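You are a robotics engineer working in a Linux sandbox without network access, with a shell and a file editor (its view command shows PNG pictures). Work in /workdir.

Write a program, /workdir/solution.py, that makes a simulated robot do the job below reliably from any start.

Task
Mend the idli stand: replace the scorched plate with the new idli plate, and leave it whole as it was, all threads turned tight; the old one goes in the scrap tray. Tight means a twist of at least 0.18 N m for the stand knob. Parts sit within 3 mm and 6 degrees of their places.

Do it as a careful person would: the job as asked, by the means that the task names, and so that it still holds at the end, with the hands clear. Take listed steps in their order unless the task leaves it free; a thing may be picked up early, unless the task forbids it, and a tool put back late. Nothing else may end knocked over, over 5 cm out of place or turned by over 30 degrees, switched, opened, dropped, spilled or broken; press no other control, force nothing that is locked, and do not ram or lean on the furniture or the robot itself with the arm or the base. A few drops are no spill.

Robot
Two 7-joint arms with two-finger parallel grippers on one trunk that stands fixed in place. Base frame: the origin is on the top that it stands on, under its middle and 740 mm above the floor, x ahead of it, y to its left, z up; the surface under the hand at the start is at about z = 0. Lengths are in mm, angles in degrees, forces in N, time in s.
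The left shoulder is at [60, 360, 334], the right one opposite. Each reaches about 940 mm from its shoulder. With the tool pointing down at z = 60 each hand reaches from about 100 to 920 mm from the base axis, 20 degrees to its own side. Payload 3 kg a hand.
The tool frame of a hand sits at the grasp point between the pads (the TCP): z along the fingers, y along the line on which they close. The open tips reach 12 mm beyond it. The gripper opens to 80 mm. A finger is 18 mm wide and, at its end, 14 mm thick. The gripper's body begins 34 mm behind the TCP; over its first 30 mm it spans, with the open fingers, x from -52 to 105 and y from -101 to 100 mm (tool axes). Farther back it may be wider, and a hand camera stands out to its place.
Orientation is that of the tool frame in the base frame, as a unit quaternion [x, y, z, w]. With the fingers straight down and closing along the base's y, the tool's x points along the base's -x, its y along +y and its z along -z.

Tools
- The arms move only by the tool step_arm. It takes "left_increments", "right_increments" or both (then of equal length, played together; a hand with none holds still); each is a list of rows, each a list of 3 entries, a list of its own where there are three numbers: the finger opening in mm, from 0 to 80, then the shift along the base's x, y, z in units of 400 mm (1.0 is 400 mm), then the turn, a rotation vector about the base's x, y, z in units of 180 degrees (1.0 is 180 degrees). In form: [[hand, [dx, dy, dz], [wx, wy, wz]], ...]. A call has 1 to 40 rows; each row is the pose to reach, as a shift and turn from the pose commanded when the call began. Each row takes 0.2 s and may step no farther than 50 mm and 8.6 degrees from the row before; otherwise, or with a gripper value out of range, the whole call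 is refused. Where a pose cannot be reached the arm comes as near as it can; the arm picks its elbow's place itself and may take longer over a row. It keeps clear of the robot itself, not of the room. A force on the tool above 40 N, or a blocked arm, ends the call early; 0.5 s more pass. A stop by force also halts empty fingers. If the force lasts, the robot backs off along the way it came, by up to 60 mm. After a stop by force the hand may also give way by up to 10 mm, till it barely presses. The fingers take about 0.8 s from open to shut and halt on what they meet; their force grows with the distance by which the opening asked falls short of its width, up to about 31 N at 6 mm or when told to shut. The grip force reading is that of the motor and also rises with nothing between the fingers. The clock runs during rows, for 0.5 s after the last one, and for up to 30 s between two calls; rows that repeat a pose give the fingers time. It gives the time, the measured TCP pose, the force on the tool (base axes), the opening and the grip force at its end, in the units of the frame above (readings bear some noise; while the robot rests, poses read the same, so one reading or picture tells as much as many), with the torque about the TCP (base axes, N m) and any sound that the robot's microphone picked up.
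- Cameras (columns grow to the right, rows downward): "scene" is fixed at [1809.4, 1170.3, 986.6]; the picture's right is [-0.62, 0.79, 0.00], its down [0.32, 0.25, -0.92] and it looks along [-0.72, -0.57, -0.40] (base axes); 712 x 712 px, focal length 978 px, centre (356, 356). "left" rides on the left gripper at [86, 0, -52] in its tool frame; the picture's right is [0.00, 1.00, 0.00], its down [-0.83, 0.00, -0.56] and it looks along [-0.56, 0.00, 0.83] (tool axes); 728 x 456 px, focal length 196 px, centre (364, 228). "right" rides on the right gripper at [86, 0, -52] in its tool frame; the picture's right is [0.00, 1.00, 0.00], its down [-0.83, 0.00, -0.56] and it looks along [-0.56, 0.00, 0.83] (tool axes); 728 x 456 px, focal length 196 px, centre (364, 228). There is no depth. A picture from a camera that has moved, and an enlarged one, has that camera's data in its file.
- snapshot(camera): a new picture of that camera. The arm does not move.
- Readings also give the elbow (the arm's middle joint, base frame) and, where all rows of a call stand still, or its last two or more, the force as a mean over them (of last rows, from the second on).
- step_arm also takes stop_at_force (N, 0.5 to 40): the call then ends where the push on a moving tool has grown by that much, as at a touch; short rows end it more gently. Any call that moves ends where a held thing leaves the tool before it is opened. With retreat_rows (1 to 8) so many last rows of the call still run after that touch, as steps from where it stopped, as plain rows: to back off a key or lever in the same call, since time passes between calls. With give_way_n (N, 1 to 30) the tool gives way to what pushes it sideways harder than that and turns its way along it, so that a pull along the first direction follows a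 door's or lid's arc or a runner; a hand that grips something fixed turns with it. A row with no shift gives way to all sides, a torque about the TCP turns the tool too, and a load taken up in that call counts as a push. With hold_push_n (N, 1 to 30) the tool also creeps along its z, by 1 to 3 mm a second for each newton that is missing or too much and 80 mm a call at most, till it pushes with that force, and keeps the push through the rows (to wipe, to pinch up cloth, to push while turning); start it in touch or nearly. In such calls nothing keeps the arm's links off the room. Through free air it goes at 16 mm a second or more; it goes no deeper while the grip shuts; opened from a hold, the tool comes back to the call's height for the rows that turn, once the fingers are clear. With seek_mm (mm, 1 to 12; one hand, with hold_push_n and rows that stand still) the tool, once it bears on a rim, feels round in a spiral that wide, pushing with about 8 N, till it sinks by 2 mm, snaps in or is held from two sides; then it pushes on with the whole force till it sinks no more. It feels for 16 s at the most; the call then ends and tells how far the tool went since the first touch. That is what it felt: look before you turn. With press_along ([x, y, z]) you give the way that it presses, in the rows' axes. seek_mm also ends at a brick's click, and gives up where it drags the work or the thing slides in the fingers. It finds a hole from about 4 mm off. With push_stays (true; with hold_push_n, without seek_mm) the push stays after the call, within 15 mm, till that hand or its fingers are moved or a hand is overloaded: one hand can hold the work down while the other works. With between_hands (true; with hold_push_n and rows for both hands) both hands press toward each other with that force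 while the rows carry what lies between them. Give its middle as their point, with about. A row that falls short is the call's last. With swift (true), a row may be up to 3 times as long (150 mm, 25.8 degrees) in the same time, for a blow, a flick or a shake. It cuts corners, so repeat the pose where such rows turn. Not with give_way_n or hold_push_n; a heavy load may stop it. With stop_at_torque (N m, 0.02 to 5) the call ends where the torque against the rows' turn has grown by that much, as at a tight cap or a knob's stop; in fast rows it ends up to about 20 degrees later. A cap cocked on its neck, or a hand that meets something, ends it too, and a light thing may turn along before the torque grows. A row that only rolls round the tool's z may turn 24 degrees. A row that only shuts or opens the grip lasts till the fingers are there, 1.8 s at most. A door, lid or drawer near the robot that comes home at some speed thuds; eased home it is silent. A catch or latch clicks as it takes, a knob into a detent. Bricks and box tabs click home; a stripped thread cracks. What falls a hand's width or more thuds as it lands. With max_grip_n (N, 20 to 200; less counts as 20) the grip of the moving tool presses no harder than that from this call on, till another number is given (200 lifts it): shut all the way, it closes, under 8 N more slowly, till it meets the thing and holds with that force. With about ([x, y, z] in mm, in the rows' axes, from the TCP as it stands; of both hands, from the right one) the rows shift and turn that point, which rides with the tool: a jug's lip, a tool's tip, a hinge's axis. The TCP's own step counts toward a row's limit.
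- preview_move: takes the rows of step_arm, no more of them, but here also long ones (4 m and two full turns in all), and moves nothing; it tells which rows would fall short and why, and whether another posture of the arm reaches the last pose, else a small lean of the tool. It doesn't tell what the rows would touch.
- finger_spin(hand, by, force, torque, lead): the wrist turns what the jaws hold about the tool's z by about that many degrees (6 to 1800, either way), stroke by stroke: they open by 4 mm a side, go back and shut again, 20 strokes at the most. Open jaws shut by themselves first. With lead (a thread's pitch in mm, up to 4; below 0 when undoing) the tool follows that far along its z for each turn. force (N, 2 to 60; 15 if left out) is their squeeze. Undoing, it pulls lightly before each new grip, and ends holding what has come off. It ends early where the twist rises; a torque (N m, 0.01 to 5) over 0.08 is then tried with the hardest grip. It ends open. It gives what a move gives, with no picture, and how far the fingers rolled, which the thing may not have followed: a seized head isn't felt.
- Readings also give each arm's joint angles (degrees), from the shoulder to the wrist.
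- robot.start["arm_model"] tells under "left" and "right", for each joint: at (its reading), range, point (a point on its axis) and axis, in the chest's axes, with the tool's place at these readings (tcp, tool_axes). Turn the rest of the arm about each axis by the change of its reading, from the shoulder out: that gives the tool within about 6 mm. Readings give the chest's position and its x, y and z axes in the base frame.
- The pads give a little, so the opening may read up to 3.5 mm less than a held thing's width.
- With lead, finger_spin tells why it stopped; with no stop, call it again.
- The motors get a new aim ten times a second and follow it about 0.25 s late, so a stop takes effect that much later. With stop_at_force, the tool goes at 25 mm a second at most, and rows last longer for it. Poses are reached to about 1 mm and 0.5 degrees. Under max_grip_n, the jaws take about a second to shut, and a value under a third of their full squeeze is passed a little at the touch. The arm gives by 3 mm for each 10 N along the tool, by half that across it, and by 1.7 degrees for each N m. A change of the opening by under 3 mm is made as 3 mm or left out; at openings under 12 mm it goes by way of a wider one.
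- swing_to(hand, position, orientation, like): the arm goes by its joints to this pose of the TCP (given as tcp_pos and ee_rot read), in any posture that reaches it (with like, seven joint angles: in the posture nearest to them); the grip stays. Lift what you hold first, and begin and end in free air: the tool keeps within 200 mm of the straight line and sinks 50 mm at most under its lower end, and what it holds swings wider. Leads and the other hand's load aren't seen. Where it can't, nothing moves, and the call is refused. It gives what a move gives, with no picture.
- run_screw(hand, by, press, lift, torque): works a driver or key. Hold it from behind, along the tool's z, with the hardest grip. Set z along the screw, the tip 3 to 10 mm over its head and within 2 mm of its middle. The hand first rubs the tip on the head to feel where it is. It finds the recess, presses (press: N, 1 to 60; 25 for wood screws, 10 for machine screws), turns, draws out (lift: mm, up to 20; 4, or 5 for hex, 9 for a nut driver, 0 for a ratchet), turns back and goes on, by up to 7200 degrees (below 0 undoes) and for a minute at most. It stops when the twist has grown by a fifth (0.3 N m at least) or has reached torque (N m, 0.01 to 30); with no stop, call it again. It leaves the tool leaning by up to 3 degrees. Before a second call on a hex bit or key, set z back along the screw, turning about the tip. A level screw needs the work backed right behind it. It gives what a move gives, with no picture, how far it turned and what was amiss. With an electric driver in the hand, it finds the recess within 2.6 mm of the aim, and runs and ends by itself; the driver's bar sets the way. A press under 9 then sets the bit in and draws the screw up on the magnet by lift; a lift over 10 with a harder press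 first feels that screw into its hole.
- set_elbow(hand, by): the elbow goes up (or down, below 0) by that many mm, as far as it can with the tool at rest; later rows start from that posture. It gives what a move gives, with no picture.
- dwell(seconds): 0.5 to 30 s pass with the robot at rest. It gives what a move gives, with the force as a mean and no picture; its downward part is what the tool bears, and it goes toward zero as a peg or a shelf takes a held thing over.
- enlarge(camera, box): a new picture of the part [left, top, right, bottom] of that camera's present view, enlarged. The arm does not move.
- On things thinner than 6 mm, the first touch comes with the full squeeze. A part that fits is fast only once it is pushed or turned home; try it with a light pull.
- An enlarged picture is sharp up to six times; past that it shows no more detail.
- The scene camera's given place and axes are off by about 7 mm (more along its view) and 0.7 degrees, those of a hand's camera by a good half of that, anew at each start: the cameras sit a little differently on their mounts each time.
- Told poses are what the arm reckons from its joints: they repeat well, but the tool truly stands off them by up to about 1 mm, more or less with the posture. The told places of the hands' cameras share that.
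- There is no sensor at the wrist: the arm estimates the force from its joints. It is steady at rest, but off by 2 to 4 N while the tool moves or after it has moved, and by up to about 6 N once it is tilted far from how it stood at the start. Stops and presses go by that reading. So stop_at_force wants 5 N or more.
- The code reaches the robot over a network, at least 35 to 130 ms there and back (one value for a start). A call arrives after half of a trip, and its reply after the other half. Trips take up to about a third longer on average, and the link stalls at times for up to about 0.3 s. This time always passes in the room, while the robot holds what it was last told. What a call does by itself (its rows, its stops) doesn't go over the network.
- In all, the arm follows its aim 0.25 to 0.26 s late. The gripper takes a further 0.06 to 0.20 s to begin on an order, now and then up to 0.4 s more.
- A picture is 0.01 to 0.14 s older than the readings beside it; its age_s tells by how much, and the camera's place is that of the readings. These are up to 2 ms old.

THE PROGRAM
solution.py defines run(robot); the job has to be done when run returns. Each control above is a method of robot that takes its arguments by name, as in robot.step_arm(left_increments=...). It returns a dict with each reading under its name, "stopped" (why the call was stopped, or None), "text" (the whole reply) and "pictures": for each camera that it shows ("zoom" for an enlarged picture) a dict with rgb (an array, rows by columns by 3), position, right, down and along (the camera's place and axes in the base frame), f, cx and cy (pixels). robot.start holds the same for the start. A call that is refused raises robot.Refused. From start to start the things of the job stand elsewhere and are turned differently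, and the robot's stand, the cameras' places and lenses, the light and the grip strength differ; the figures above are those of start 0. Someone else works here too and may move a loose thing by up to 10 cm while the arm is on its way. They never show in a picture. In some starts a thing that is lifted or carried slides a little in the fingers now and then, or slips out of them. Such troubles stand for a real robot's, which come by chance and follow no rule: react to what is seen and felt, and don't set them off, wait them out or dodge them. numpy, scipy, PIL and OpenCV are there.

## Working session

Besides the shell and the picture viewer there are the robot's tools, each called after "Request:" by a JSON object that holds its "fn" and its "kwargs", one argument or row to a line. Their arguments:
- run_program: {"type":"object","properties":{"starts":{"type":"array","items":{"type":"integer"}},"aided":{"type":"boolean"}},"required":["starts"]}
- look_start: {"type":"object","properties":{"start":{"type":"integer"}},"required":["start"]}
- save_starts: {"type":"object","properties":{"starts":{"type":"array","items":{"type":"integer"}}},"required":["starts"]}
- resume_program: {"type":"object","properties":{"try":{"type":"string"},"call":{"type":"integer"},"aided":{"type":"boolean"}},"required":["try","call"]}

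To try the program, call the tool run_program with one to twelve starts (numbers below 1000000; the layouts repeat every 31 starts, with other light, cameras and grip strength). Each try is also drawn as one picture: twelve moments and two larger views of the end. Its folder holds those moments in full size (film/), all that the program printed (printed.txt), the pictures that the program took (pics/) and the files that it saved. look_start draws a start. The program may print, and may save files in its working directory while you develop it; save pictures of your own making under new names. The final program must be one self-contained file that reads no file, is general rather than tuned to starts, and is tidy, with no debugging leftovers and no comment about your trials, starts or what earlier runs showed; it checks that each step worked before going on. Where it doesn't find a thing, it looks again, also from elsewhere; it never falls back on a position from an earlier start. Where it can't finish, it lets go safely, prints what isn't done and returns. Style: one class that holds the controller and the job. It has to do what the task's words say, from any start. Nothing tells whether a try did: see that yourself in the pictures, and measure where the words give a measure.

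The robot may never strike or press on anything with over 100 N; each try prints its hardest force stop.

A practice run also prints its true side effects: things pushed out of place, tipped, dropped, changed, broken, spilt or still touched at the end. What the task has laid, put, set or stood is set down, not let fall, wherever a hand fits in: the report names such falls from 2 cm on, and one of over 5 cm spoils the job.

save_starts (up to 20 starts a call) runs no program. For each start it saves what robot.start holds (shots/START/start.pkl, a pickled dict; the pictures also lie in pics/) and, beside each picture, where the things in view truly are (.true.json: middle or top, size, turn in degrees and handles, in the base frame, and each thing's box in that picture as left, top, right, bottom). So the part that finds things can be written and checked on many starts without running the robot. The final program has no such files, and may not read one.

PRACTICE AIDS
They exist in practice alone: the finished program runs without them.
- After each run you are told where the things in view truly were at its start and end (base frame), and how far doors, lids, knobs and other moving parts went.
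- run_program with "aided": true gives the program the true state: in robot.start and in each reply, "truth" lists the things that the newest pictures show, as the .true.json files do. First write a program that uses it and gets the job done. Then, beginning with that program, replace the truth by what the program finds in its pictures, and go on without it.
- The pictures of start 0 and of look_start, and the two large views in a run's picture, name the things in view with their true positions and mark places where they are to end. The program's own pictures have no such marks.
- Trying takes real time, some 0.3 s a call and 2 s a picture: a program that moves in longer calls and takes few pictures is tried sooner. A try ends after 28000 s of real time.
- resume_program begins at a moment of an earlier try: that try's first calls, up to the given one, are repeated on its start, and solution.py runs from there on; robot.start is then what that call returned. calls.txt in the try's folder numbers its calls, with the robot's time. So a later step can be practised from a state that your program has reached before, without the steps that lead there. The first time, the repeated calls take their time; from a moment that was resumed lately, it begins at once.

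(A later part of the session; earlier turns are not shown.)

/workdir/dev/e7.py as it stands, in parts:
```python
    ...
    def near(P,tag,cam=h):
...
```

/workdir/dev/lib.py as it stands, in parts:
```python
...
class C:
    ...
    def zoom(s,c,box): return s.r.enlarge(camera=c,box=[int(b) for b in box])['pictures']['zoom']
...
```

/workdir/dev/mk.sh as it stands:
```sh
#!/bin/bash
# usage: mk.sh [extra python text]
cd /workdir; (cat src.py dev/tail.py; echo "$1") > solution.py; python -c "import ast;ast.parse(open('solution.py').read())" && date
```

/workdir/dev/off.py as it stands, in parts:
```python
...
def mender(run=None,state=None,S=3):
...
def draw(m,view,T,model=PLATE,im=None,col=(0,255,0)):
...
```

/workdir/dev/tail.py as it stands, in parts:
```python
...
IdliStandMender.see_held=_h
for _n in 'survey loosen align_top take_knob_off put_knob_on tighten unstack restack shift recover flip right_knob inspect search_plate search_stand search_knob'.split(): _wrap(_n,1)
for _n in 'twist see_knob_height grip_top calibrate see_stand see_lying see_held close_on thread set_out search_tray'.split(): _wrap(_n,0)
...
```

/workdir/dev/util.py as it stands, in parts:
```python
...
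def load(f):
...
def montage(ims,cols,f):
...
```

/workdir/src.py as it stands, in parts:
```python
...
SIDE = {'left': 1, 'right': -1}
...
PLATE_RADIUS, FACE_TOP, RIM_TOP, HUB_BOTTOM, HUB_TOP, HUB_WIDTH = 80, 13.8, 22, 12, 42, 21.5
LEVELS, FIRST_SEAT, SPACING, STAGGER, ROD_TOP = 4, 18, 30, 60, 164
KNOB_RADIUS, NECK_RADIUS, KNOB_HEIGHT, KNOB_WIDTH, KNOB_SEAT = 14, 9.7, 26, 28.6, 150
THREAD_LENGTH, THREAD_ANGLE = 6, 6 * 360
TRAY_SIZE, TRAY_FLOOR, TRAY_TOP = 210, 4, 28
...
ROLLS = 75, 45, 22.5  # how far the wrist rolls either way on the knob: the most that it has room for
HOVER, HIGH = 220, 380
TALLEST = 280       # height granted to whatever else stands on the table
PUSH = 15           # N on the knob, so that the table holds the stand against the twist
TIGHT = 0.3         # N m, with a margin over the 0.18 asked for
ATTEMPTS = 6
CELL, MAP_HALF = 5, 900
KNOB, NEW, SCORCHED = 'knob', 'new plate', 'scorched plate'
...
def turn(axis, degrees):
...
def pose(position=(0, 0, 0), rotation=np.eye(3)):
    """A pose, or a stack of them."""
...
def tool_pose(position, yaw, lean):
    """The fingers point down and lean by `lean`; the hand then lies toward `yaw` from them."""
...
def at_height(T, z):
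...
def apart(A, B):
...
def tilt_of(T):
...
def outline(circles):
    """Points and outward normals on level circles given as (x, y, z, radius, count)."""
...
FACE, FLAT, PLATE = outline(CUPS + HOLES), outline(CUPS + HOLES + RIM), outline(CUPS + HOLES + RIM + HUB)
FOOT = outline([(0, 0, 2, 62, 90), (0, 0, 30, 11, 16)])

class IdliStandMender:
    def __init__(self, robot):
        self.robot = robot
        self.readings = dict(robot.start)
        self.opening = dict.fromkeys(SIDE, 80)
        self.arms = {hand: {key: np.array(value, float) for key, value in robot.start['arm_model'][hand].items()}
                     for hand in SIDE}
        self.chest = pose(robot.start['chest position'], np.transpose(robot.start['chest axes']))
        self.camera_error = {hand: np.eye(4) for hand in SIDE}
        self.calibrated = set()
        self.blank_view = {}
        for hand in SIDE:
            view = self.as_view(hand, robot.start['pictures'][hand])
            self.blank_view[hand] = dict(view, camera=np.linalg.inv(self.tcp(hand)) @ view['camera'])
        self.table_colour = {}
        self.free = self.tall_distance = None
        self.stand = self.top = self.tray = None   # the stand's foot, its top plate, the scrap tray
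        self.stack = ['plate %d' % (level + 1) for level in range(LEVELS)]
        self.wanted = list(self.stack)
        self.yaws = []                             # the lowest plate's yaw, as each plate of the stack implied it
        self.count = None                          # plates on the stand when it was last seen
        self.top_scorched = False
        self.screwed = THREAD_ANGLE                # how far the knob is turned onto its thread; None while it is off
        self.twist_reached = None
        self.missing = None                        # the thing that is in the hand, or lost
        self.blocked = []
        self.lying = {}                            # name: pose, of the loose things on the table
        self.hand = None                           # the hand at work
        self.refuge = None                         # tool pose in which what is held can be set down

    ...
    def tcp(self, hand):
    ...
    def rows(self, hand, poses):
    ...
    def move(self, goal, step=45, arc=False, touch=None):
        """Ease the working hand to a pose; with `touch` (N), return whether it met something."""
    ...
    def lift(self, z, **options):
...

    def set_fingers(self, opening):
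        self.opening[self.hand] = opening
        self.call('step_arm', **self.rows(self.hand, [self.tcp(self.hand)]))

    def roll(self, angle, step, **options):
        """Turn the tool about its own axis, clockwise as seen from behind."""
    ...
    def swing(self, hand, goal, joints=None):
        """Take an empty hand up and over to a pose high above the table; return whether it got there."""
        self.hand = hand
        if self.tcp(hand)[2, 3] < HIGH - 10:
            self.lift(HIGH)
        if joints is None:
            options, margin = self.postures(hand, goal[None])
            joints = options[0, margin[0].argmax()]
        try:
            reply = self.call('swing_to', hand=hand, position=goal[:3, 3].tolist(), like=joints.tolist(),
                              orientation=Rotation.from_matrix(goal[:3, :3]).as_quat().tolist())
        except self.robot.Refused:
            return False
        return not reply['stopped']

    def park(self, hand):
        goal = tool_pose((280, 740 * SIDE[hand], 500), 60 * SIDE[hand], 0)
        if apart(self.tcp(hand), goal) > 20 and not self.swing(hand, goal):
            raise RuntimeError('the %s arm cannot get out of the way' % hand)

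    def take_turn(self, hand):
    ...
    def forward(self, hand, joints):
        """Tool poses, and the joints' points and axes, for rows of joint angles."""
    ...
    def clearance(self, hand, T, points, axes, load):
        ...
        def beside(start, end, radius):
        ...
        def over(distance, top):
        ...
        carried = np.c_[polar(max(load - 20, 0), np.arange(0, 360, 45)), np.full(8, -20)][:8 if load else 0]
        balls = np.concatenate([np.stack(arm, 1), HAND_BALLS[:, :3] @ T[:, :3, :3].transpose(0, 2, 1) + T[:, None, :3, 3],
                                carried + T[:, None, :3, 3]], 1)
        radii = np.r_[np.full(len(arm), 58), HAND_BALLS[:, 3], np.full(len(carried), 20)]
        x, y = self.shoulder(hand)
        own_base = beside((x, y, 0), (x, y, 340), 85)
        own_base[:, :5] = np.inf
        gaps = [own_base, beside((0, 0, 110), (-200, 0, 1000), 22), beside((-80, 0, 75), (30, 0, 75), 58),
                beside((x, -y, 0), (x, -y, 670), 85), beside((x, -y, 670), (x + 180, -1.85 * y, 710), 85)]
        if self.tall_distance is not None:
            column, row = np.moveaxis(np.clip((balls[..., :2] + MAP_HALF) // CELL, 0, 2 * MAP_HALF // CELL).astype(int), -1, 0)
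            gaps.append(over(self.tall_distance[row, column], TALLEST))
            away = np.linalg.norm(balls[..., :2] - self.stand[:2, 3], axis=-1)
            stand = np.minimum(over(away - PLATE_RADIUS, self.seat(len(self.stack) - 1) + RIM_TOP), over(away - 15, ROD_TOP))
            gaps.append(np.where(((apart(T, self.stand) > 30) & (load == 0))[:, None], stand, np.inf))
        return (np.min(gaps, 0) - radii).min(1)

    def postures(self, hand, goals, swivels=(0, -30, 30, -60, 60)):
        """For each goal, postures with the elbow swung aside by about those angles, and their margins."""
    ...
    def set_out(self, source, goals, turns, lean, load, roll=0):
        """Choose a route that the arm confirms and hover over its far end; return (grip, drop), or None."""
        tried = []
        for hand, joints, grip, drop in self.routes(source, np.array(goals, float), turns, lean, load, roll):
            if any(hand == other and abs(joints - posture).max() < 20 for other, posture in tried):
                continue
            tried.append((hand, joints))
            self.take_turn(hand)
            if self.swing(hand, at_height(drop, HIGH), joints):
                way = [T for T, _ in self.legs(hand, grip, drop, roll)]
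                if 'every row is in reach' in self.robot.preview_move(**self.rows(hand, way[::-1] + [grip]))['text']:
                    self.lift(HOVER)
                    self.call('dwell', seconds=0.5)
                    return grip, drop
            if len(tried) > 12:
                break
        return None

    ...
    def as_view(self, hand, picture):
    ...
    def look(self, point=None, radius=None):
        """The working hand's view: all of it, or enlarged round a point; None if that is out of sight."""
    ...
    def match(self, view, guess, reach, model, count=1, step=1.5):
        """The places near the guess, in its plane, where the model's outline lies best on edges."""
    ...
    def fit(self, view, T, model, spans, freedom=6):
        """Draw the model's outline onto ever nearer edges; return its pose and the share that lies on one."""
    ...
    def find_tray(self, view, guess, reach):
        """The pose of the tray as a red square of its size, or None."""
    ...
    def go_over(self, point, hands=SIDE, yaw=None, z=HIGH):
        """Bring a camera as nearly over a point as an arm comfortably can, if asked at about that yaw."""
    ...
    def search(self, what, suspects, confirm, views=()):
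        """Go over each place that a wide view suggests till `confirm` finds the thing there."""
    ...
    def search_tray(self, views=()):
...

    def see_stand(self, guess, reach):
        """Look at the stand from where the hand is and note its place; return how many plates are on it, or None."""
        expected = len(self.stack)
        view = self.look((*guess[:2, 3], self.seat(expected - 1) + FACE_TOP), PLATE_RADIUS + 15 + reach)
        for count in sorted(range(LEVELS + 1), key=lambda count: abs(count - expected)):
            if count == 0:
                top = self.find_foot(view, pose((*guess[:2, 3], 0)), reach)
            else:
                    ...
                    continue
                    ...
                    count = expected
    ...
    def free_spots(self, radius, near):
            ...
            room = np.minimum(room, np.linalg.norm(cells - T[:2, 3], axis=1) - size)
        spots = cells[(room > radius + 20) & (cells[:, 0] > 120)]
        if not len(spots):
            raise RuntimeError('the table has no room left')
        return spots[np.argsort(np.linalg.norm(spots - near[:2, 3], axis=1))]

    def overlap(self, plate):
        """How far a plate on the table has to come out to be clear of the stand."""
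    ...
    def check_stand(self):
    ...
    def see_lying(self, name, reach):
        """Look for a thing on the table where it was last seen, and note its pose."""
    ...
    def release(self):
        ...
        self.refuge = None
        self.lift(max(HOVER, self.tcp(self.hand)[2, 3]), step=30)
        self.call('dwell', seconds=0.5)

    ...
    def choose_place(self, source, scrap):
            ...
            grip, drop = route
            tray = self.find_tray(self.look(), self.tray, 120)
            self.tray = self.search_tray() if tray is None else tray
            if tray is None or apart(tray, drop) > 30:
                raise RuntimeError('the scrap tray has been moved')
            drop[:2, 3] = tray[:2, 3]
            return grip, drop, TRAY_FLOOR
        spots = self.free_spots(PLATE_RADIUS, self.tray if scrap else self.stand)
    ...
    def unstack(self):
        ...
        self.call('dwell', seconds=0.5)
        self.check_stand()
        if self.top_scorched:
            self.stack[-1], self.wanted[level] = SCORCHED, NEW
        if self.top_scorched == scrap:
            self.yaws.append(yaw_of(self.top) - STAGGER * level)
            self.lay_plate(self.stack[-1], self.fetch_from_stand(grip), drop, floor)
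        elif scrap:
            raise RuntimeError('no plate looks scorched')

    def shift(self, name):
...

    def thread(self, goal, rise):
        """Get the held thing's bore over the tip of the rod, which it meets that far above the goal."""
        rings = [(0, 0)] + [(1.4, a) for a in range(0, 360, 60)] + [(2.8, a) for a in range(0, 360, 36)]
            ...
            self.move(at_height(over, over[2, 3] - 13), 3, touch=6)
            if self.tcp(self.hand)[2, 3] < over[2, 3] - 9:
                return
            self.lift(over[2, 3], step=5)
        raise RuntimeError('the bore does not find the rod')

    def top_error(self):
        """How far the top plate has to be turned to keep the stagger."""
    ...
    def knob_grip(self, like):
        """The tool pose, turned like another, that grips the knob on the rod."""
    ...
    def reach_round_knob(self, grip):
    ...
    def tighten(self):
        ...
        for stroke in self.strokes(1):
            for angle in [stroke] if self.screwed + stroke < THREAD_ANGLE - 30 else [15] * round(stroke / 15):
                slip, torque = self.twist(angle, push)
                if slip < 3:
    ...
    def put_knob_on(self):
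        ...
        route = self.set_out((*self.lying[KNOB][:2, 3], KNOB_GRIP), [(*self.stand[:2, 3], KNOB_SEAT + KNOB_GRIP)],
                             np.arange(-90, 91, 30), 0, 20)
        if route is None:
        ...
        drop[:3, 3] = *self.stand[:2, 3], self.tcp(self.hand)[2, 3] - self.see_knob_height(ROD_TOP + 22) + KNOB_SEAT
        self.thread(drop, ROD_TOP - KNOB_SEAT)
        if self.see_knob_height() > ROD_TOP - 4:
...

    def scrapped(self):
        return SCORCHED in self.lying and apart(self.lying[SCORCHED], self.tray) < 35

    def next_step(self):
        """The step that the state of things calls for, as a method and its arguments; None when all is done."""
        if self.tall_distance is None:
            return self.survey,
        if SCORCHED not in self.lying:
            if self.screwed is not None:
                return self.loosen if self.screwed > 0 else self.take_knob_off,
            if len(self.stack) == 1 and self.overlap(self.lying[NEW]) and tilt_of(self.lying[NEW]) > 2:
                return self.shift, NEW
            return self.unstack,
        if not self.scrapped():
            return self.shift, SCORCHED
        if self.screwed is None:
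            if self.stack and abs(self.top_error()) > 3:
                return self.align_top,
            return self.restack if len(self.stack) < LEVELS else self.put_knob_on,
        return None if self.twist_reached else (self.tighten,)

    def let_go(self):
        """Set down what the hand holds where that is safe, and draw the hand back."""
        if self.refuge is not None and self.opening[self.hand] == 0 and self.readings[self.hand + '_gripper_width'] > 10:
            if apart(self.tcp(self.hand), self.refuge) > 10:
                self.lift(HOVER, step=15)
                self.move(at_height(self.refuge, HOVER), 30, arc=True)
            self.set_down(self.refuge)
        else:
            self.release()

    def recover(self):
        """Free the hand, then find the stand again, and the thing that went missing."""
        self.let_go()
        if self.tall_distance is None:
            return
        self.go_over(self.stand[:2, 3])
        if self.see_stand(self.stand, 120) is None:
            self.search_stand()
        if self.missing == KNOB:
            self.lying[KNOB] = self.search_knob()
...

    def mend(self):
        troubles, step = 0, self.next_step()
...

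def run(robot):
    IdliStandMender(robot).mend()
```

View /tmp/m1.png

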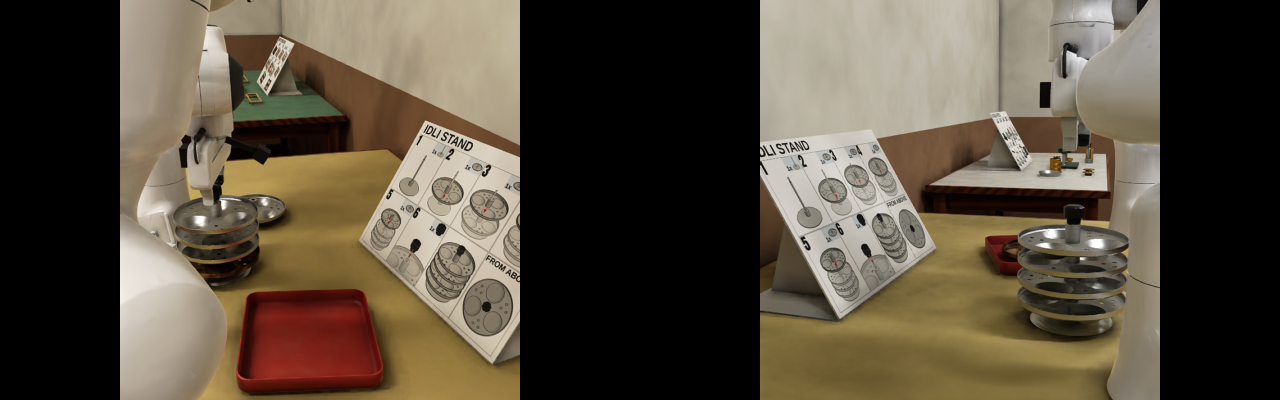

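```bash
cd /workdir; grep -h -B7 -A12 'left the tool' runs/023_start5/log.txt | cut -c1-250; echo; grep -c REFUSED runs/023*/log.txt; grep -h REFUSED runs/023*/log.txt | cut -c1-200 | sort -k4 | head; grep -c PREVIEW runs/023*/log.txt; for s in 0 5 8 9 10 11; do echo $s; awk '/see_held/{t=$2} /see_knob_height/{t=$2} / thread /{printf "%.0f ", $2-t}' runs/023_start$s/log.txt; echo; done
```

```text
 443  673.8 > restack
 448  680.3 . set_out l -> (<290.9 465.4 41.9 y-15.0 t42.0>,<239.6 128.6 153.0 y-17.5 t42.0>) [ 15 -11  27 147  20  83  12]
 449  680.3 . see_stand l -> 3 <239.3 128.5 78.1 y43.5 t0.1> False q0.90
 451  683.9 . see_lying l plate 4 110 -> <291.0 465.1 0.2 y105.7 t0.3> q0.89
 454  686.9 . see_lying l plate 4 20 -> <290.9 465.5 0.1 y105.7 t0.0> q0.92
 462  696.2 . close_on l plate 4 21.50 -> None <292.5 465.6 38.1 y-15.2 t41.7> 21.4 37.6
 466  701.3 . see_held l -> <-24.3 -0.2 29.3 y-128.7 t41.7> q0.67 <291.1 465.8 182.3 y105.7 t0.0>
 467  701.3 . STOP step_arm left [319.2, 402.3, 220.4] F [0.4, 0.6, -0.1] M [-0.02, 0.08, 0.27] w 0.0 stopped in row 7 (left hand): the held thing left the tool; the commanded pose is now the measured one {}
 467  701.3 . EXTRA {'heard': 'thud'}
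 467  703.2 . ! restack RuntimeError('the left hand stopped in row 7 (left hand): the held thing left the tool; the commanded pose is now the measured one') at ['restack', 'move'] <319.2 402.3 220.4 y-15.7 t41.7> 0.0
 467  703.2 > recover
 474  712.1 . see_stand l -> 3 <239.2 128.4 78.7 y43.4 t0.1> False q0.88
 474  712.1 . > search_plate
 480  718.5 TRUTH stand foot [239, 129, 82] y-107 t0 | idli plate [239, 128, 39] y-107 t0 | idli plate [239, 128, 69] y-49 t0 | idli plate [240, 129, 99] y-107 t0 | idli plate [310, 430, 21] y-46 t0 | stand knob [395, 47, 13] y-22 t0 | ched plate [27
 480  718.5 > restack
 484  723.9 . set_out l -> (<309.4 429.4 42.0 y-30.0 t42.0>,<239.2 128.4 153.0 y-31.3 t42.0>) [ 22  -9  24 145  12  84   7]
 485  723.9 . see_stand l -> 3 <239.4 128.6 78.1 y43.5 t0.1> False q0.91
 487  727.3 . see_lying l plate 4 110 -> <309.3 429.3 0.3 y104.4 t0.1> q0.87
 490  730.3 . see_lying l plate 4 20 -> <309.2 429.6 0.2 y104.4 t0.0> q0.88
 495  736.9 . close_on l plate 4 21.50 -> None <311.1 429.1 38.9 y-30.1 t41.9> 21.4 38.0
 499  742.0 . see_held l -> <-24.1 -0.2 30.3 y-143.0 t42.0> q0.63 <309.0 429.9 181.4 y104.5 t0.1>
 502  747.7 . see_held l -> <-24.3 -0.4 30.5 y-143.0 t42.0> q0.63 <239.2 128.5 181.6 y103.2 t0.5>

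runs/023_start0/log.txt:2
runs/023_start10/log.txt:0
runs/023_start11/log.txt:0
runs/023_start2/log.txt:1
runs/023_start5/log.txt:0
runs/023_start6/log.txt:0
runs/023_start8/log.txt:0
runs/023_start9/log.txt:0
  34   48.7 . REFUSED swing_to it found no way there; nothing moved
  38   51.8 . REFUSED swing_to it found no way there; nothing moved
  40   55.1 . REFUSED swing_to it found no way there; nothing moved
runs/023_start0/log.txt:4
runs/023_start10/log.txt:0
runs/023_start11/log.txt:2
runs/023_start2/log.txt:3
runs/023_start5/log.txt:0
runs/023_start6/log.txt:2
runs/023_start8/log.txt:0
runs/023_start9/log.txt:1
0
9 9 6 5 39 
5
9 10 10 10 56 
8
9 9 5 9 37 
9
10 10 10 7 46 
10
8 9 9 4 117 
11
9 7 5 5 9 
```

```bash
cd /workdir; ls runs/023_start2/*.pkl; grep -E 'TRUTH' runs/023_start2/log.txt | tail -1 | cut -c1-350; cat > /tmp/map.py <<'E'
import sys; sys.path.insert(0,'/workdir/dev')
from off import *
import glob
def mapim(run,state=None):
    state=state or int(sorted(glob.glob(run+'/state_*'))[-1][-7:-4])
    m=mender(run,state)
    im=np.dstack([m.free*120+0,m.free*120,m.free*120]).astype(np.uint8); im[m.tall_distance==0]=(255,255,0)
    im=cv2.resize(im,None,fx=2,fy=2,interpolation=cv2.INTER_NEAREST)
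    P=lambda p:tuple(int(v) for v in (np.array(p[:2])+MAP_HALF)/CELL*2)
    cv2.circle(im,P(m.stand[:2,3]),32,(0,255,0),1); cv2.circle(im,P(m.tray[:2,3]),42,(255,0,0),1)
    for n,T in m.lying.items(): cv2.circle(im,P(T[:2,3]),32 if n!=KNOB else 6,(0,200,255),1)
    for y in(360,-360): cv2.circle(im,P((60,y)),34,(255,0,255),1)
    return np.ascontiguousarray(im[:,280:].transpose(1,0,2)[::-1,::-1])
if __name__=='__main__':
    montage([mapim('/workdir/runs/'+r) for r in sys.argv[1:]],2,'/tmp/m1.png')
E
cp /tmp/map.py dev/map.py; python dev/map.py 023_start2 023_start0 023_start9 023_start11
```

```text
runs/023_start2/start.pkl
runs/023_start2/state_000.pkl
runs/023_start2/state_053.pkl
runs/023_start2/state_162.pkl
runs/023_start2/state_192.pkl
runs/023_start2/state_222.pkl
runs/023_start2/state_257.pkl
runs/023_start2/state_289.pkl
runs/023_start2/state_297.pkl
runs/023_start2/state_304.pkl
runs/023_start2/state_311.pkl
runs/023_start2/state_318.pkl
runs/023_start2/state_325.pkl
runs/023_start2/state_332.pkl
 332  473.2 TRUTH stand foot [324, -226, 82] y73 t0 | idli plate [258, -320, 22] y113 t2 | idli plate [360, -620, 21] y67 t0 | idli plate [326, 289, 21] y180 t0 | idli plate [186, -550, 21] y120 t0 | stand knob [395, 44, 13] y-136 t0 | ched plate [324, -227, 40] y67 t4
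```

View /tmp/m1.png

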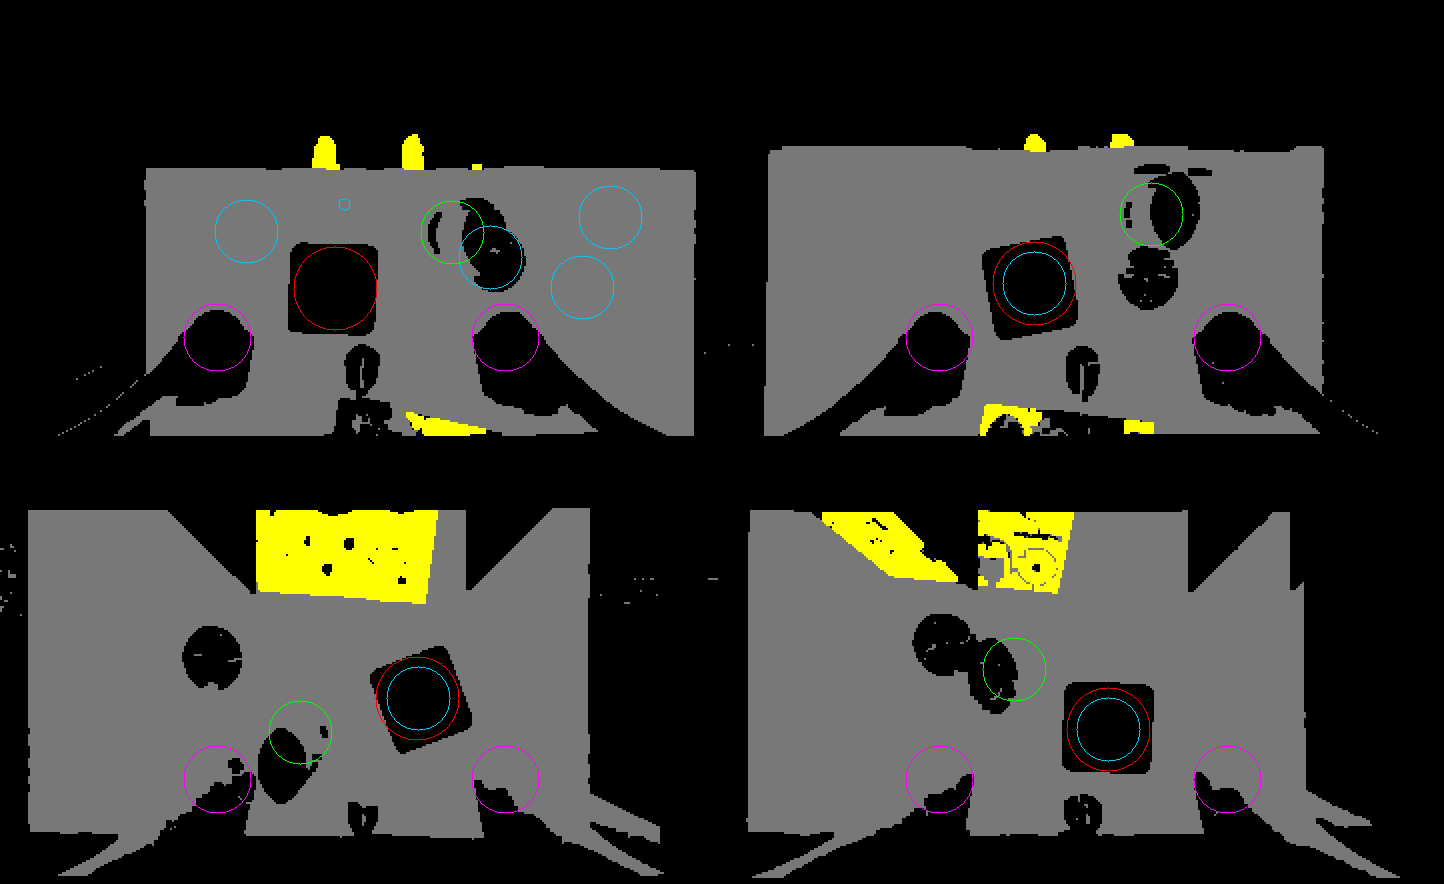

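```bash
cd /workdir; cat > /tmp/foot.py <<'E'
import sys; sys.path.insert(0,'/workdir/dev')
from off import *
import glob,re
ims=[]
for S in (9,11,5,0):
    run='/workdir/runs/023_start%d'%S
    log=open(run+'/log.txt').read().splitlines()
    for l in log:
        mm=re.match(r'\s*(\d+).*see_stand (.) -> 0 <(\S+) (\S+)',l)
        if mm:
            n=int(mm[1]); st=max(int(f[-7:-4]) for f in glob.glob(run+'/state_*') if int(f[-7:-4])<n)
            m=mender(run,st); hand={'l':'left','r':'right'}[mm[2]]
            f=[f for f in sorted(glob.glob(run+'/pics/*zoom.png')) if int(f.split('/')[-1][:3])<=n][-1]
            v=m.as_view(hand,load(f)); T=pose((float(mm[3]),float(mm[4]),0))
            print(S,n,f[-12:],l[-8:],v['camera'][:3,3].round())
            im=draw(m,v,T,FOOT); ims.append(im); break
montage(ims,2,'/tmp/m1.png')
E
python /tmp/foot.py
```

```text
9 332 328_zoom.png se q0.49 [469. 634. 310.]
11 320 319_zoom.png se q0.60 [475. 602. 325.]
5 329 325_zoom.png se q0.48 [192. 633. 314.]
0 327 327_zoom.png se q0.47 [ 172. -455.  315.]
```

View /tmp/m1.png

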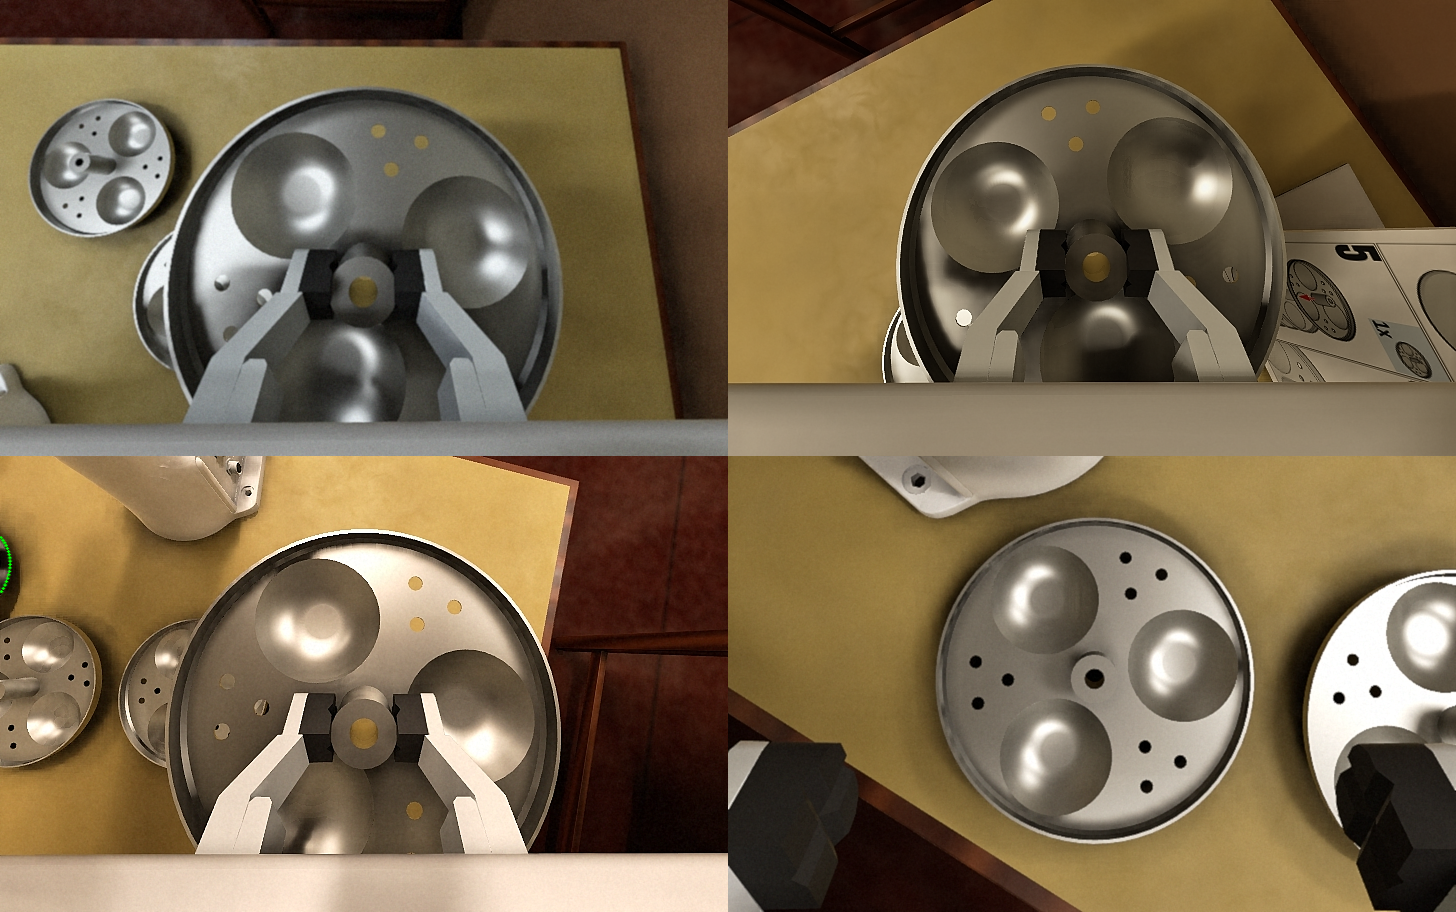

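```bash
cd /workdir; cat runs/023_start9/pics/334_zoom.json; sed -n 330,334p runs/023_start9/calls.txt | cut -c1-200; grep -c . runs/023_start9/calls.txt
```

```text
{"position": [464.5, 632.6, 315.9], "right": [1.0, 0.0006, 0.0029], "down": [0.001, -0.9904, -0.1385], "along": [0.0029, 0.1385, -0.9904], "f": 567.6, "cx": 380.0, "cy": 81.5, "age_s": 0.024}330 524.9 s step_arm
331 526.0 s dwell
332 526.1 s enlarge
333 529.2 s step_arm
334 529.3 s enlarge
720
```

```bash
cd /workdir; cat >> dev/off.py <<'E'
import glob,re,os
def pics(run):
    calls=[int(l.split()[0]) for l in open(run+'/calls.txt') if l.split()[-1] in('enlarge','snapshot')]
    files=sorted((f for f in glob.glob(run+'/pics/*.png') if not os.path.basename(f).startswith('000')),key=lambda f:int(os.path.basename(f).split('_')[0]))
    if len(calls)!=len(files): print('mismatch',len(calls),len(files))
    return dict(zip(calls,files))
def at(run,n,hand):
    """mender in the last state before call n, and the view of call n (or the last before)"""
    st=max(int(f.split('_')[-1][:-4]) for f in glob.glob(run+'/state_*') if int(f.split('_')[-1][:-4])<n)
    m=mender(run,st); P=pics(run); k=max(c for c in P if c<=n); m.hand=hand
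    return m,m.as_view(hand,load(P[k]))
E
cat > /tmp/foot.py <<'E'
import sys; sys.path.insert(0,'/workdir/dev')
from off import *
ims=[]
for S in (9,11,5,0):
    run='/workdir/runs/023_start%d'%S
    for l in open(run+'/log.txt').read().splitlines():
        mm=re.match(r'\s*(\d+).*see_stand (.) -> 0 <(\S+) (\S+)',l)
        if mm:
            m,v=at(run,int(mm[1]),{'l':'left','r':'right'}[mm[2]]); T=pose((float(mm[3]),float(mm[4]),0))
            print(S,l[-8:],v['camera'][:3,3].round())
            ims.append(draw(m,v,T,FOOT)); break
montage(ims,2,'/tmp/m1.png')
E
python /tmp/foot.py
```

```text
9 se q0.49 [177. 187. 311.]
11 se q0.60 [324. 142. 324.]
5 se q0.48 [224. 156. 315.]
0 se q0.47 [ 241. -177.  315.]
```

View /tmp/m1.png

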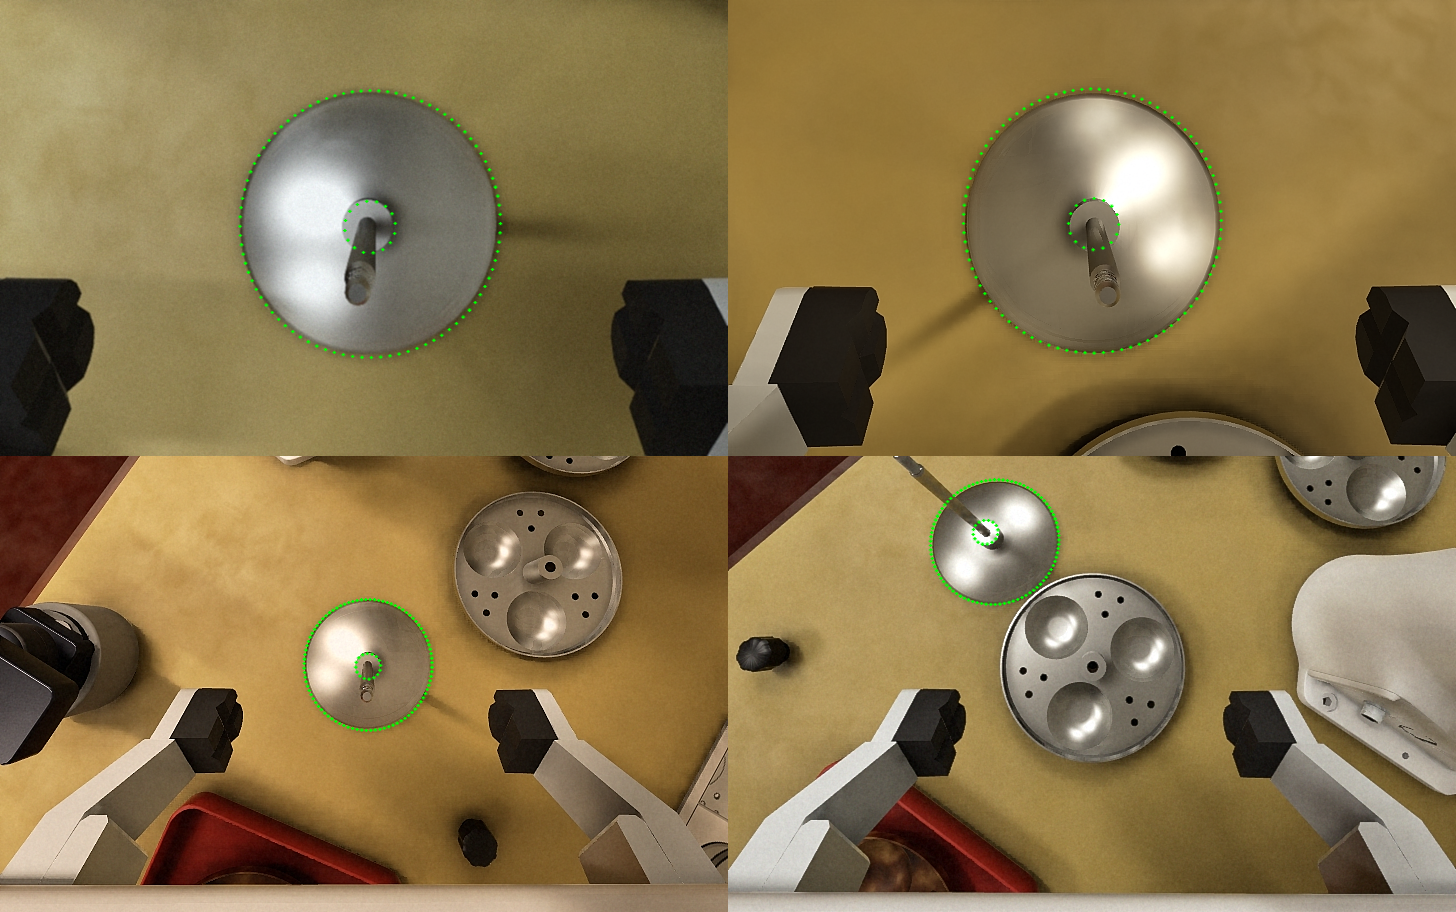

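```bash
cd /workdir; cat > /tmp/foot.py <<'E'
import sys; sys.path.insert(0,'/workdir/dev')
from off import *
V=[]
for S in (9,11,5,0,8,10):
    run='/workdir/runs/023_start%d'%S
    L=open(run+'/log.txt').read().splitlines()
    for i,l in enumerate(L):
        mm=re.match(r'\s*(\d+).*see_stand (.) -> 0 <(\S+) (\S+)',l)
        if mm:
            m,v=at(run,int(mm[1]),{'l':'left','r':'right'}[mm[2]]); T=pose((float(mm[3]),float(mm[4]),0))
            tr=[x for x in L[:i] if 'TRUTH' in x][-1]; V.append((m,v,T,np.array(eval(re.search(r'foot (\[.*?\])',tr)[1]))[:2]))
for R in (59.5,60,60.5,61,61.5,62):
  for z in (1,4):
    F_=outline([(0,0,z,R,90),(0,0,30,11,16)])
    o=[]
    for m,v,T,tr in V:
        T2,sh=m.fit(v,m.match(v,T@pose((3,-2,0)),12,F_)[0][1],F_,(3,2,1.2,.8),2)
        o.append('%.2f(%.1f,%.1f)'%(sh,*(T2[:2,3]-tr)))
    print(R,z,*o)
E
python /tmp/foot.py
```

```text
59.5 1 0.66(1.5,0.4) 0.72(2.8,0.2) 0.62(2.5,0.4) 0.75(-1.0,-0.5) 0.92(-0.6,-0.9) 0.73(-0.5,-1.1) 0.81(-0.5,-0.7) 0.59(1.0,-0.1) 0.84(0.4,-0.1) 0.69(1.2,0.1)
59.5 4 0.75(2.5,0.6) 0.75(3.2,1.0) 0.69(2.6,1.5) 0.71(-0.5,-0.8) 0.75(-0.5,-1.8) 0.82(0.1,-0.7) 0.75(-0.6,0.6) 0.68(-1.4,-1.5) 0.70(0.8,-1.0) 0.81(1.3,0.8)
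60 1 0.62(2.5,0.2) 0.71(3.1,1.1) 0.70(2.9,1.0) 0.74(-0.4,-0.6) 0.73(-0.6,-2.0) 0.86(-0.1,-0.9) 0.79(-0.2,0.1) 0.64(-0.1,-1.5) 0.66(1.0,-0.6) 0.76(1.3,0.6)
60 4 0.55(2.4,1.3) 0.67(2.7,1.4) 0.60(3.4,1.0) 0.59(0.0,-1.4) 0.50(0.2,-1.0) 0.66(0.2,0.2) 0.77(-1.2,0.9) 0.63(-1.5,-1.1) 0.64(0.1,-1.8) 0.65(1.2,1.4)
60.5 1 0.58(2.4,0.8) 0.69(2.4,1.5) 0.60(3.5,0.8) 0.58(0.2,-1.1) 0.52(0.4,-0.9) 0.69(-0.0,-0.2) 0.80(-1.0,0.6) 0.65(-0.4,-1.3) 0.66(0.2,-1.5) 0.75(1.4,1.1)
60.5 4 0.85(1.4,0.8) 0.77(1.7,0.5) 0.87(1.3,0.8) 0.41(0.4,-0.8) 0.76(-1.7,-1.0) 0.79(-1.1,-0.0) 0.87(-1.4,-0.5) 0.84(-1.7,-0.2) 0.59(-0.6,-0.9) 0.88(0.3,1.9)
61 1 0.80(1.4,0.6) 0.84(1.8,0.4) 0.75(1.4,0.7) 0.42(0.2,-1.5) 0.88(-1.6,-1.0) 0.76(-1.2,-0.2) 0.88(-1.3,-0.8) 0.83(-0.5,-0.1) 0.60(-0.6,-1.2) 0.85(0.3,1.6)
61 4 0.52(1.8,0.7) 0.86(2.0,0.2) 0.88(1.4,0.8) 0.70(-1.0,-0.9) 0.89(-1.4,-0.9) 0.79(-1.2,-0.3) 0.87(-1.2,-0.4) 0.75(-2.0,-0.1) 0.78(-0.5,-0.6) 0.79(0.1,1.7)
61.5 1 0.63(1.6,0.6) 0.85(2.0,0.2) 0.89(1.5,0.6) 0.70(-1.0,-0.7) 0.84(-1.3,-0.9) 0.79(-1.3,-0.4) 0.88(-1.1,-0.7) 0.82(-0.8,-0.1) 0.76(-0.4,-0.4) 0.84(0.1,1.5)
61.5 4 0.44(1.3,2.2) 0.69(2.4,0.1) 0.58(2.0,0.4) 0.59(-0.9,-0.2) 0.71(-0.9,-0.9) 0.63(2.2,0.2) 0.55(-0.5,-0.6) 0.51(-3.0,-0.3) 0.58(-0.1,-0.8) 0.55(0.6,0.8)
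62 1 0.46(1.4,1.9) 0.56(2.5,0.1) 0.59(2.0,0.3) 0.53(-0.6,-0.3) 0.61(-0.7,-0.9) 0.52(-0.6,-0.9) 0.64(-0.5,-0.8) 0.61(-1.5,-0.2) 0.64(-0.1,-0.5) 0.52(0.3,0.7)
62 4 0.43(3.1,0.6) 0.42(3.2,0.2) 0.45(2.5,0.1) 0.52(-0.1,-1.6) 0.58(-0.3,-0.7) 0.51(2.6,0.4) 0.43(0.1,-0.7) 0.46(-3.5,-0.6) 0.43(3.5,0.2) 0.58(4.2,1.2)
```

```bash
cd /workdir; cp src.py dev/src_v2.py; python - <<'E'
s=open('src.py').read()
def rep(a,b,n=1):
    global s
    assert s.count(a)==n,(s.count(a),a)
    s=s.replace(a,b)
rep("FOOT = outline([(0, 0, 2, 62, 90), (0, 0, 30, 11, 16)])","FOOT = outline([(0, 0, 2, 61.2, 90), (0, 0, 30, 11, 16)])")
rep('''    def set_fingers(self, opening):''','''    def in_reach(self, poses):
        return 'every row is in reach' in self.robot.preview_move(**self.rows(self.hand, poses))['text']

    def rise(self, z):
        """Take the empty hand straight up, turning it first if the robot itself is in the way."""
        here = self.tcp(self.hand)
        for yaw in (0, 25, -25, 50, -50, 75, -75):
            turned = pose(here[:3, 3], turn('z', yaw) @ here[:3, :3])
            if self.in_reach([turned, at_height(turned, z)]):
                if yaw:
                    self.move(turned)
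                break
        self.lift(z, step=35)

    def set_fingers(self, opening):''')
rep('''        self.hand = hand
        if self.tcp(hand)[2, 3] < HIGH - 10:
            self.lift(HIGH)
''','''        self.hand = hand
        if apart(self.tcp(hand), PARKED[hand]) < 50:
            self.move(ASIDE[hand], arc=True)
        if self.tcp(hand)[2, 3] < HIGH - 10:
            self.rise(HIGH)
''')
rep('''        goal = tool_pose((280, 740 * SIDE[hand], 500), 60 * SIDE[hand], 0)
        if apart(self.tcp(hand), goal) > 20 and not self.swing(hand, goal):
            raise RuntimeError('the %s arm cannot get out of the way' % hand)
''','''        """Stretch an arm out to its side, clear of the table and of the other arm."""
        if apart(self.tcp(hand), PARKED[hand]) > 20:
            if not self.swing(hand, ASIDE[hand]):
                raise RuntimeError('the %s arm cannot get out of the way' % hand)
            self.move(PARKED[hand], arc=True)
''')
rep('''FOOT = outline([(0, 0, 2, 61.2, 90), (0, 0, 30, 11, 16)])
''','''FOOT = outline([(0, 0, 2, 61.2, 90), (0, 0, 30, 11, 16)])
ASIDE = {hand: tool_pose((280, 740 * side, 480), 60 * side, 0) for hand, side in SIDE.items()}
PARKED = {hand: tool_pose((100, 1020 * side, 420), 86 * side, 0) for hand, side in SIDE.items()}
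''')
rep('''                beside((x, -y, 0), (x, -y, 670), 85), beside((x, -y, 670), (x + 180, -1.85 * y, 710), 85)]''',
'''                beside((x, -y, 0), (x, -y, 340), 85), beside((x - 45, -y, 334), (x + 45, -y, 334), 80),
                beside((x, -y, 334), (x, -1.5 * y, 620), 90)]''')
rep('''                if 'every row is in reach' in self.robot.preview_move(**self.rows(hand, way[::-1] + [grip]))['text']:''',
'''                if self.in_reach(way[::-1] + [grip]):''')
rep('''        self.lift(max(HOVER, self.tcp(self.hand)[2, 3]), step=30)
''','''        self.rise(max(HOVER, self.tcp(self.hand)[2, 3]))
''')
# spots
rep('''        spots = cells[(room > radius + 20) & (cells[:, 0] > 120)]
        if not len(spots):
            raise RuntimeError('the table has no room left')
        return spots[np.argsort(np.linalg.norm(spots - near[:2, 3], axis=1))]
''','''        cost = np.linalg.norm(cells - near[:2, 3], axis=1) + 1000 * (room < radius + 20)
        fits = (room > radius + 10) & (cells[:, 0] > 120)
        if not fits.any():
            raise RuntimeError('the table has no room left')
        return cells[fits][np.argsort(cost[fits])]
''')
# strokes
rep('''        self.check_stand()
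        self.reach_round_knob(self.knob_grip(route[0]))
        while True:
            grip = self.knob_grip(route[0] @ pose(rotation=turn('z', -way * roll)))
''','''        self.check_stand()
        axis = self.stand
        self.reach_round_knob(self.knob_grip(route[0]))
        while True:
            if apart(axis, self.stand) > 4:
                axis = self.stand
            grip = self.knob_grip(route[0] @ pose(rotation=turn('z', -way * roll)))
            grip[:2, 3] = axis[:2, 3]
''')
rep('''            for angle in [stroke] if self.screwed + stroke < THREAD_ANGLE - 30 else [15] * round(stroke / 15):
''','''            quick = np.clip((THREAD_ANGLE - 40 - self.screwed) // 10 * 10, 0, stroke)
            for angle in [quick][:int(quick)] + [10] * int((stroke - quick) // 10):
''')
# thread
rep('''    def thread(self, goal, rise):
        """Get the held thing's bore over the tip of the rod, which it meets that far above the goal."""''',
'''    def thread(self, goal, rise, wiggle=0):
        """Get the held thing's bore over the rod's tip, which it meets that far above the goal."""''')
rep('''            if self.tcp(self.hand)[2, 3] < over[2, 3] - 9:
                return
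            self.lift(over[2, 3], step=5)
''','''            for angle in (-wiggle, wiggle, 0):
                if self.tcp(self.hand)[2, 3] < over[2, 3] - 9:
                    return
                if angle:
                    self.roll(angle, 6, hold_push_n=12)
            self.lift(over[2, 3], step=5)
''')
rep('''                             np.arange(-90, 91, 30), 0, 20)''','''                             np.arange(-90, 91, 30), 0, 20, WIGGLE)''')
rep("self.thread(drop, ROD_TOP - KNOB_SEAT)","self.thread(drop, ROD_TOP - KNOB_SEAT, WIGGLE)")
rep("HOVER, HIGH = 220, 380\n","WIGGLE = 25         # turning the knob so far on the rod's tip lets it slip on\nHOVER, HIGH = 220, 380\n")
# job
a=s.index("    def scrapped(self):"); b=s.index("    def let_go(self):")
s=s[:a]+'''    def scrapped(self):
        return SCORCHED in self.lying and apart(self.lying[SCORCHED], self.tray) < 35

    def astray(self):
        """A sound plate within reach that lies on another thing or in the scrap tray, or None."""
        for name, T in self.lying.items():
            if name not in (KNOB, SCORCHED) and (len(self.stack) < 2 or not self.overlap(T)):
                if T[2, 3] + PLATE_RADIUS * np.sin(np.radians(tilt_of(T))) > 16 or apart(T, self.tray) < 0.75 * TRAY_SIZE:
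                    return name
        return None

    def inspect(self):
        """Look the finished work over: the stand, then the scrap tray."""
        self.go_over(self.stand[:2, 3])
        self.check_stand()
        self.go_over(self.tray[:2, 3])
        self.see_tray()
        self.see_lying(SCORCHED, 110)
        self.inspected = self.scrapped()

    def next_step(self):
        """The step that the state of things calls for, as a method and its arguments; None when all is done."""
        if self.tall_distance is None:
            return self.survey,
        if self.astray():
            return self.shift, self.astray()
        if SCORCHED not in self.lying:
            if self.screwed is not None:
                return self.loosen if self.screwed > 0 else self.take_knob_off,
            return self.unstack,
        if not self.scrapped():
            return self.shift, SCORCHED
        if self.screwed is None:
            if self.stack and abs(self.top_error()) > 3:
                return self.align_top,
            return self.restack if len(self.stack) < LEVELS else self.put_knob_on,
        if not self.twist_reached:
            return self.tighten,
        return None if self.inspected else (self.inspect,)

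'''+s[b:]
rep('''            tray = self.find_tray(self.look(), self.tray, 120)
            self.tray = self.search_tray() if tray is None else tray
            if tray is None or apart(tray, drop) > 30:
                raise RuntimeError('the scrap tray has been moved')
            drop[:2, 3] = tray[:2, 3]
''','''            if not self.see_tray() or apart(self.tray, drop) > 30:
                raise RuntimeError('the scrap tray has been moved')
            drop[:2, 3] = self.tray[:2, 3]
''')
rep('''    def see_stand(self, guess, reach):''','''    def see_tray(self):
        """Note where the tray is; return whether it showed from where the hand is."""
        tray = self.find_tray(self.look(), self.tray, 120)
        self.tray = self.search_tray() if tray is None else tray
        return tray is not None

    def see_stand(self, guess, reach):''')
rep("        self.twist_reached = None\n","        self.twist_reached = None\n        self.inspected = False\n")
a=s.index("    def mend(self):"); b=s.index("def run(robot):")
s=s[:a]+'''    def attempt(self, step, *arguments):
        """Carry out a step; return whether it went well."""
        try:
            step(*arguments)
        except (RuntimeError, self.robot.Refused) as trouble:
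            print('%s: %s' % (step.__name__.replace('_', ' '), trouble))
            return False
        return True

    def report(self):
        faults = {'the scorched plate is not in the scrap tray': not self.scrapped(),
                  'the new plate is not on the stand': NEW not in self.stack,
                  'the stand lacks plates': len(self.stack) < LEVELS,
                  'the knob has not been screwed on tight': not self.twist_reached,
                  'the work has not been looked over': not self.inspected}
        if any(faults.values()):
            print('Not done: %s.' % '; '.join(fault for fault, present in faults.items() if present))
        else:
            print('Done: the stand is mended, its knob tightened with about %.2f N m.' % self.twist_reached)

    def mend(self):
        troubles, step = 0, self.next_step()
        for _ in range(MOST_STEPS):
            if step is None or troubles > MOST_TROUBLES:
                break
            if self.attempt(*step):
                step = self.next_step()
            else:
                troubles, step = troubles + 1, (self.recover,)
        if step is not None and not self.attempt(self.let_go):
            self.attempt(self.release)
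        for hand in SIDE:
            self.attempt(self.park, hand)
        self.report()


'''+s[b:]
rep("ATTEMPTS = 6\n","MOST_STEPS, MOST_TROUBLES = 60, 10\n")
open('src.py','w').write(s)
E
sed -i "s/'survey loosen/'survey loosen/" dev/tail.py; dev/mk.sh; python - <<'E'
import sys; sys.path.insert(0,'/workdir/dev')
from off import *
m=mender()
for h in SIDE:
    for T in (ASIDE[h],PARKED[h]):
        j,g=m.postures(h,T[None]); k=g[0].argmax(); print(j[0,k].round(),g[0].round(), m.forward(h,j[0,k][None])[1][0,3].round())
E
```

```text
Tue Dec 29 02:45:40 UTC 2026
[-60. -22.   0. 120.  -0.  82.   0.] [45. 42. 42. 40. 40.] [ 40. 325. 658.]
[-87.  19.  -0.  80.  -0.  81.  -1.] [45. 42. 42. 40. 40.] [ 71. 541. 606.]
[-60. -22.   0. 120.   0.  82.   0.] [45. 42. 42. 40. 40.] [  39. -325.  658.]
[-87.  19.  -0.  80.   0.  81.  -1.] [45. 42. 42. 40. 40.] [  71. -541.  606.]
```

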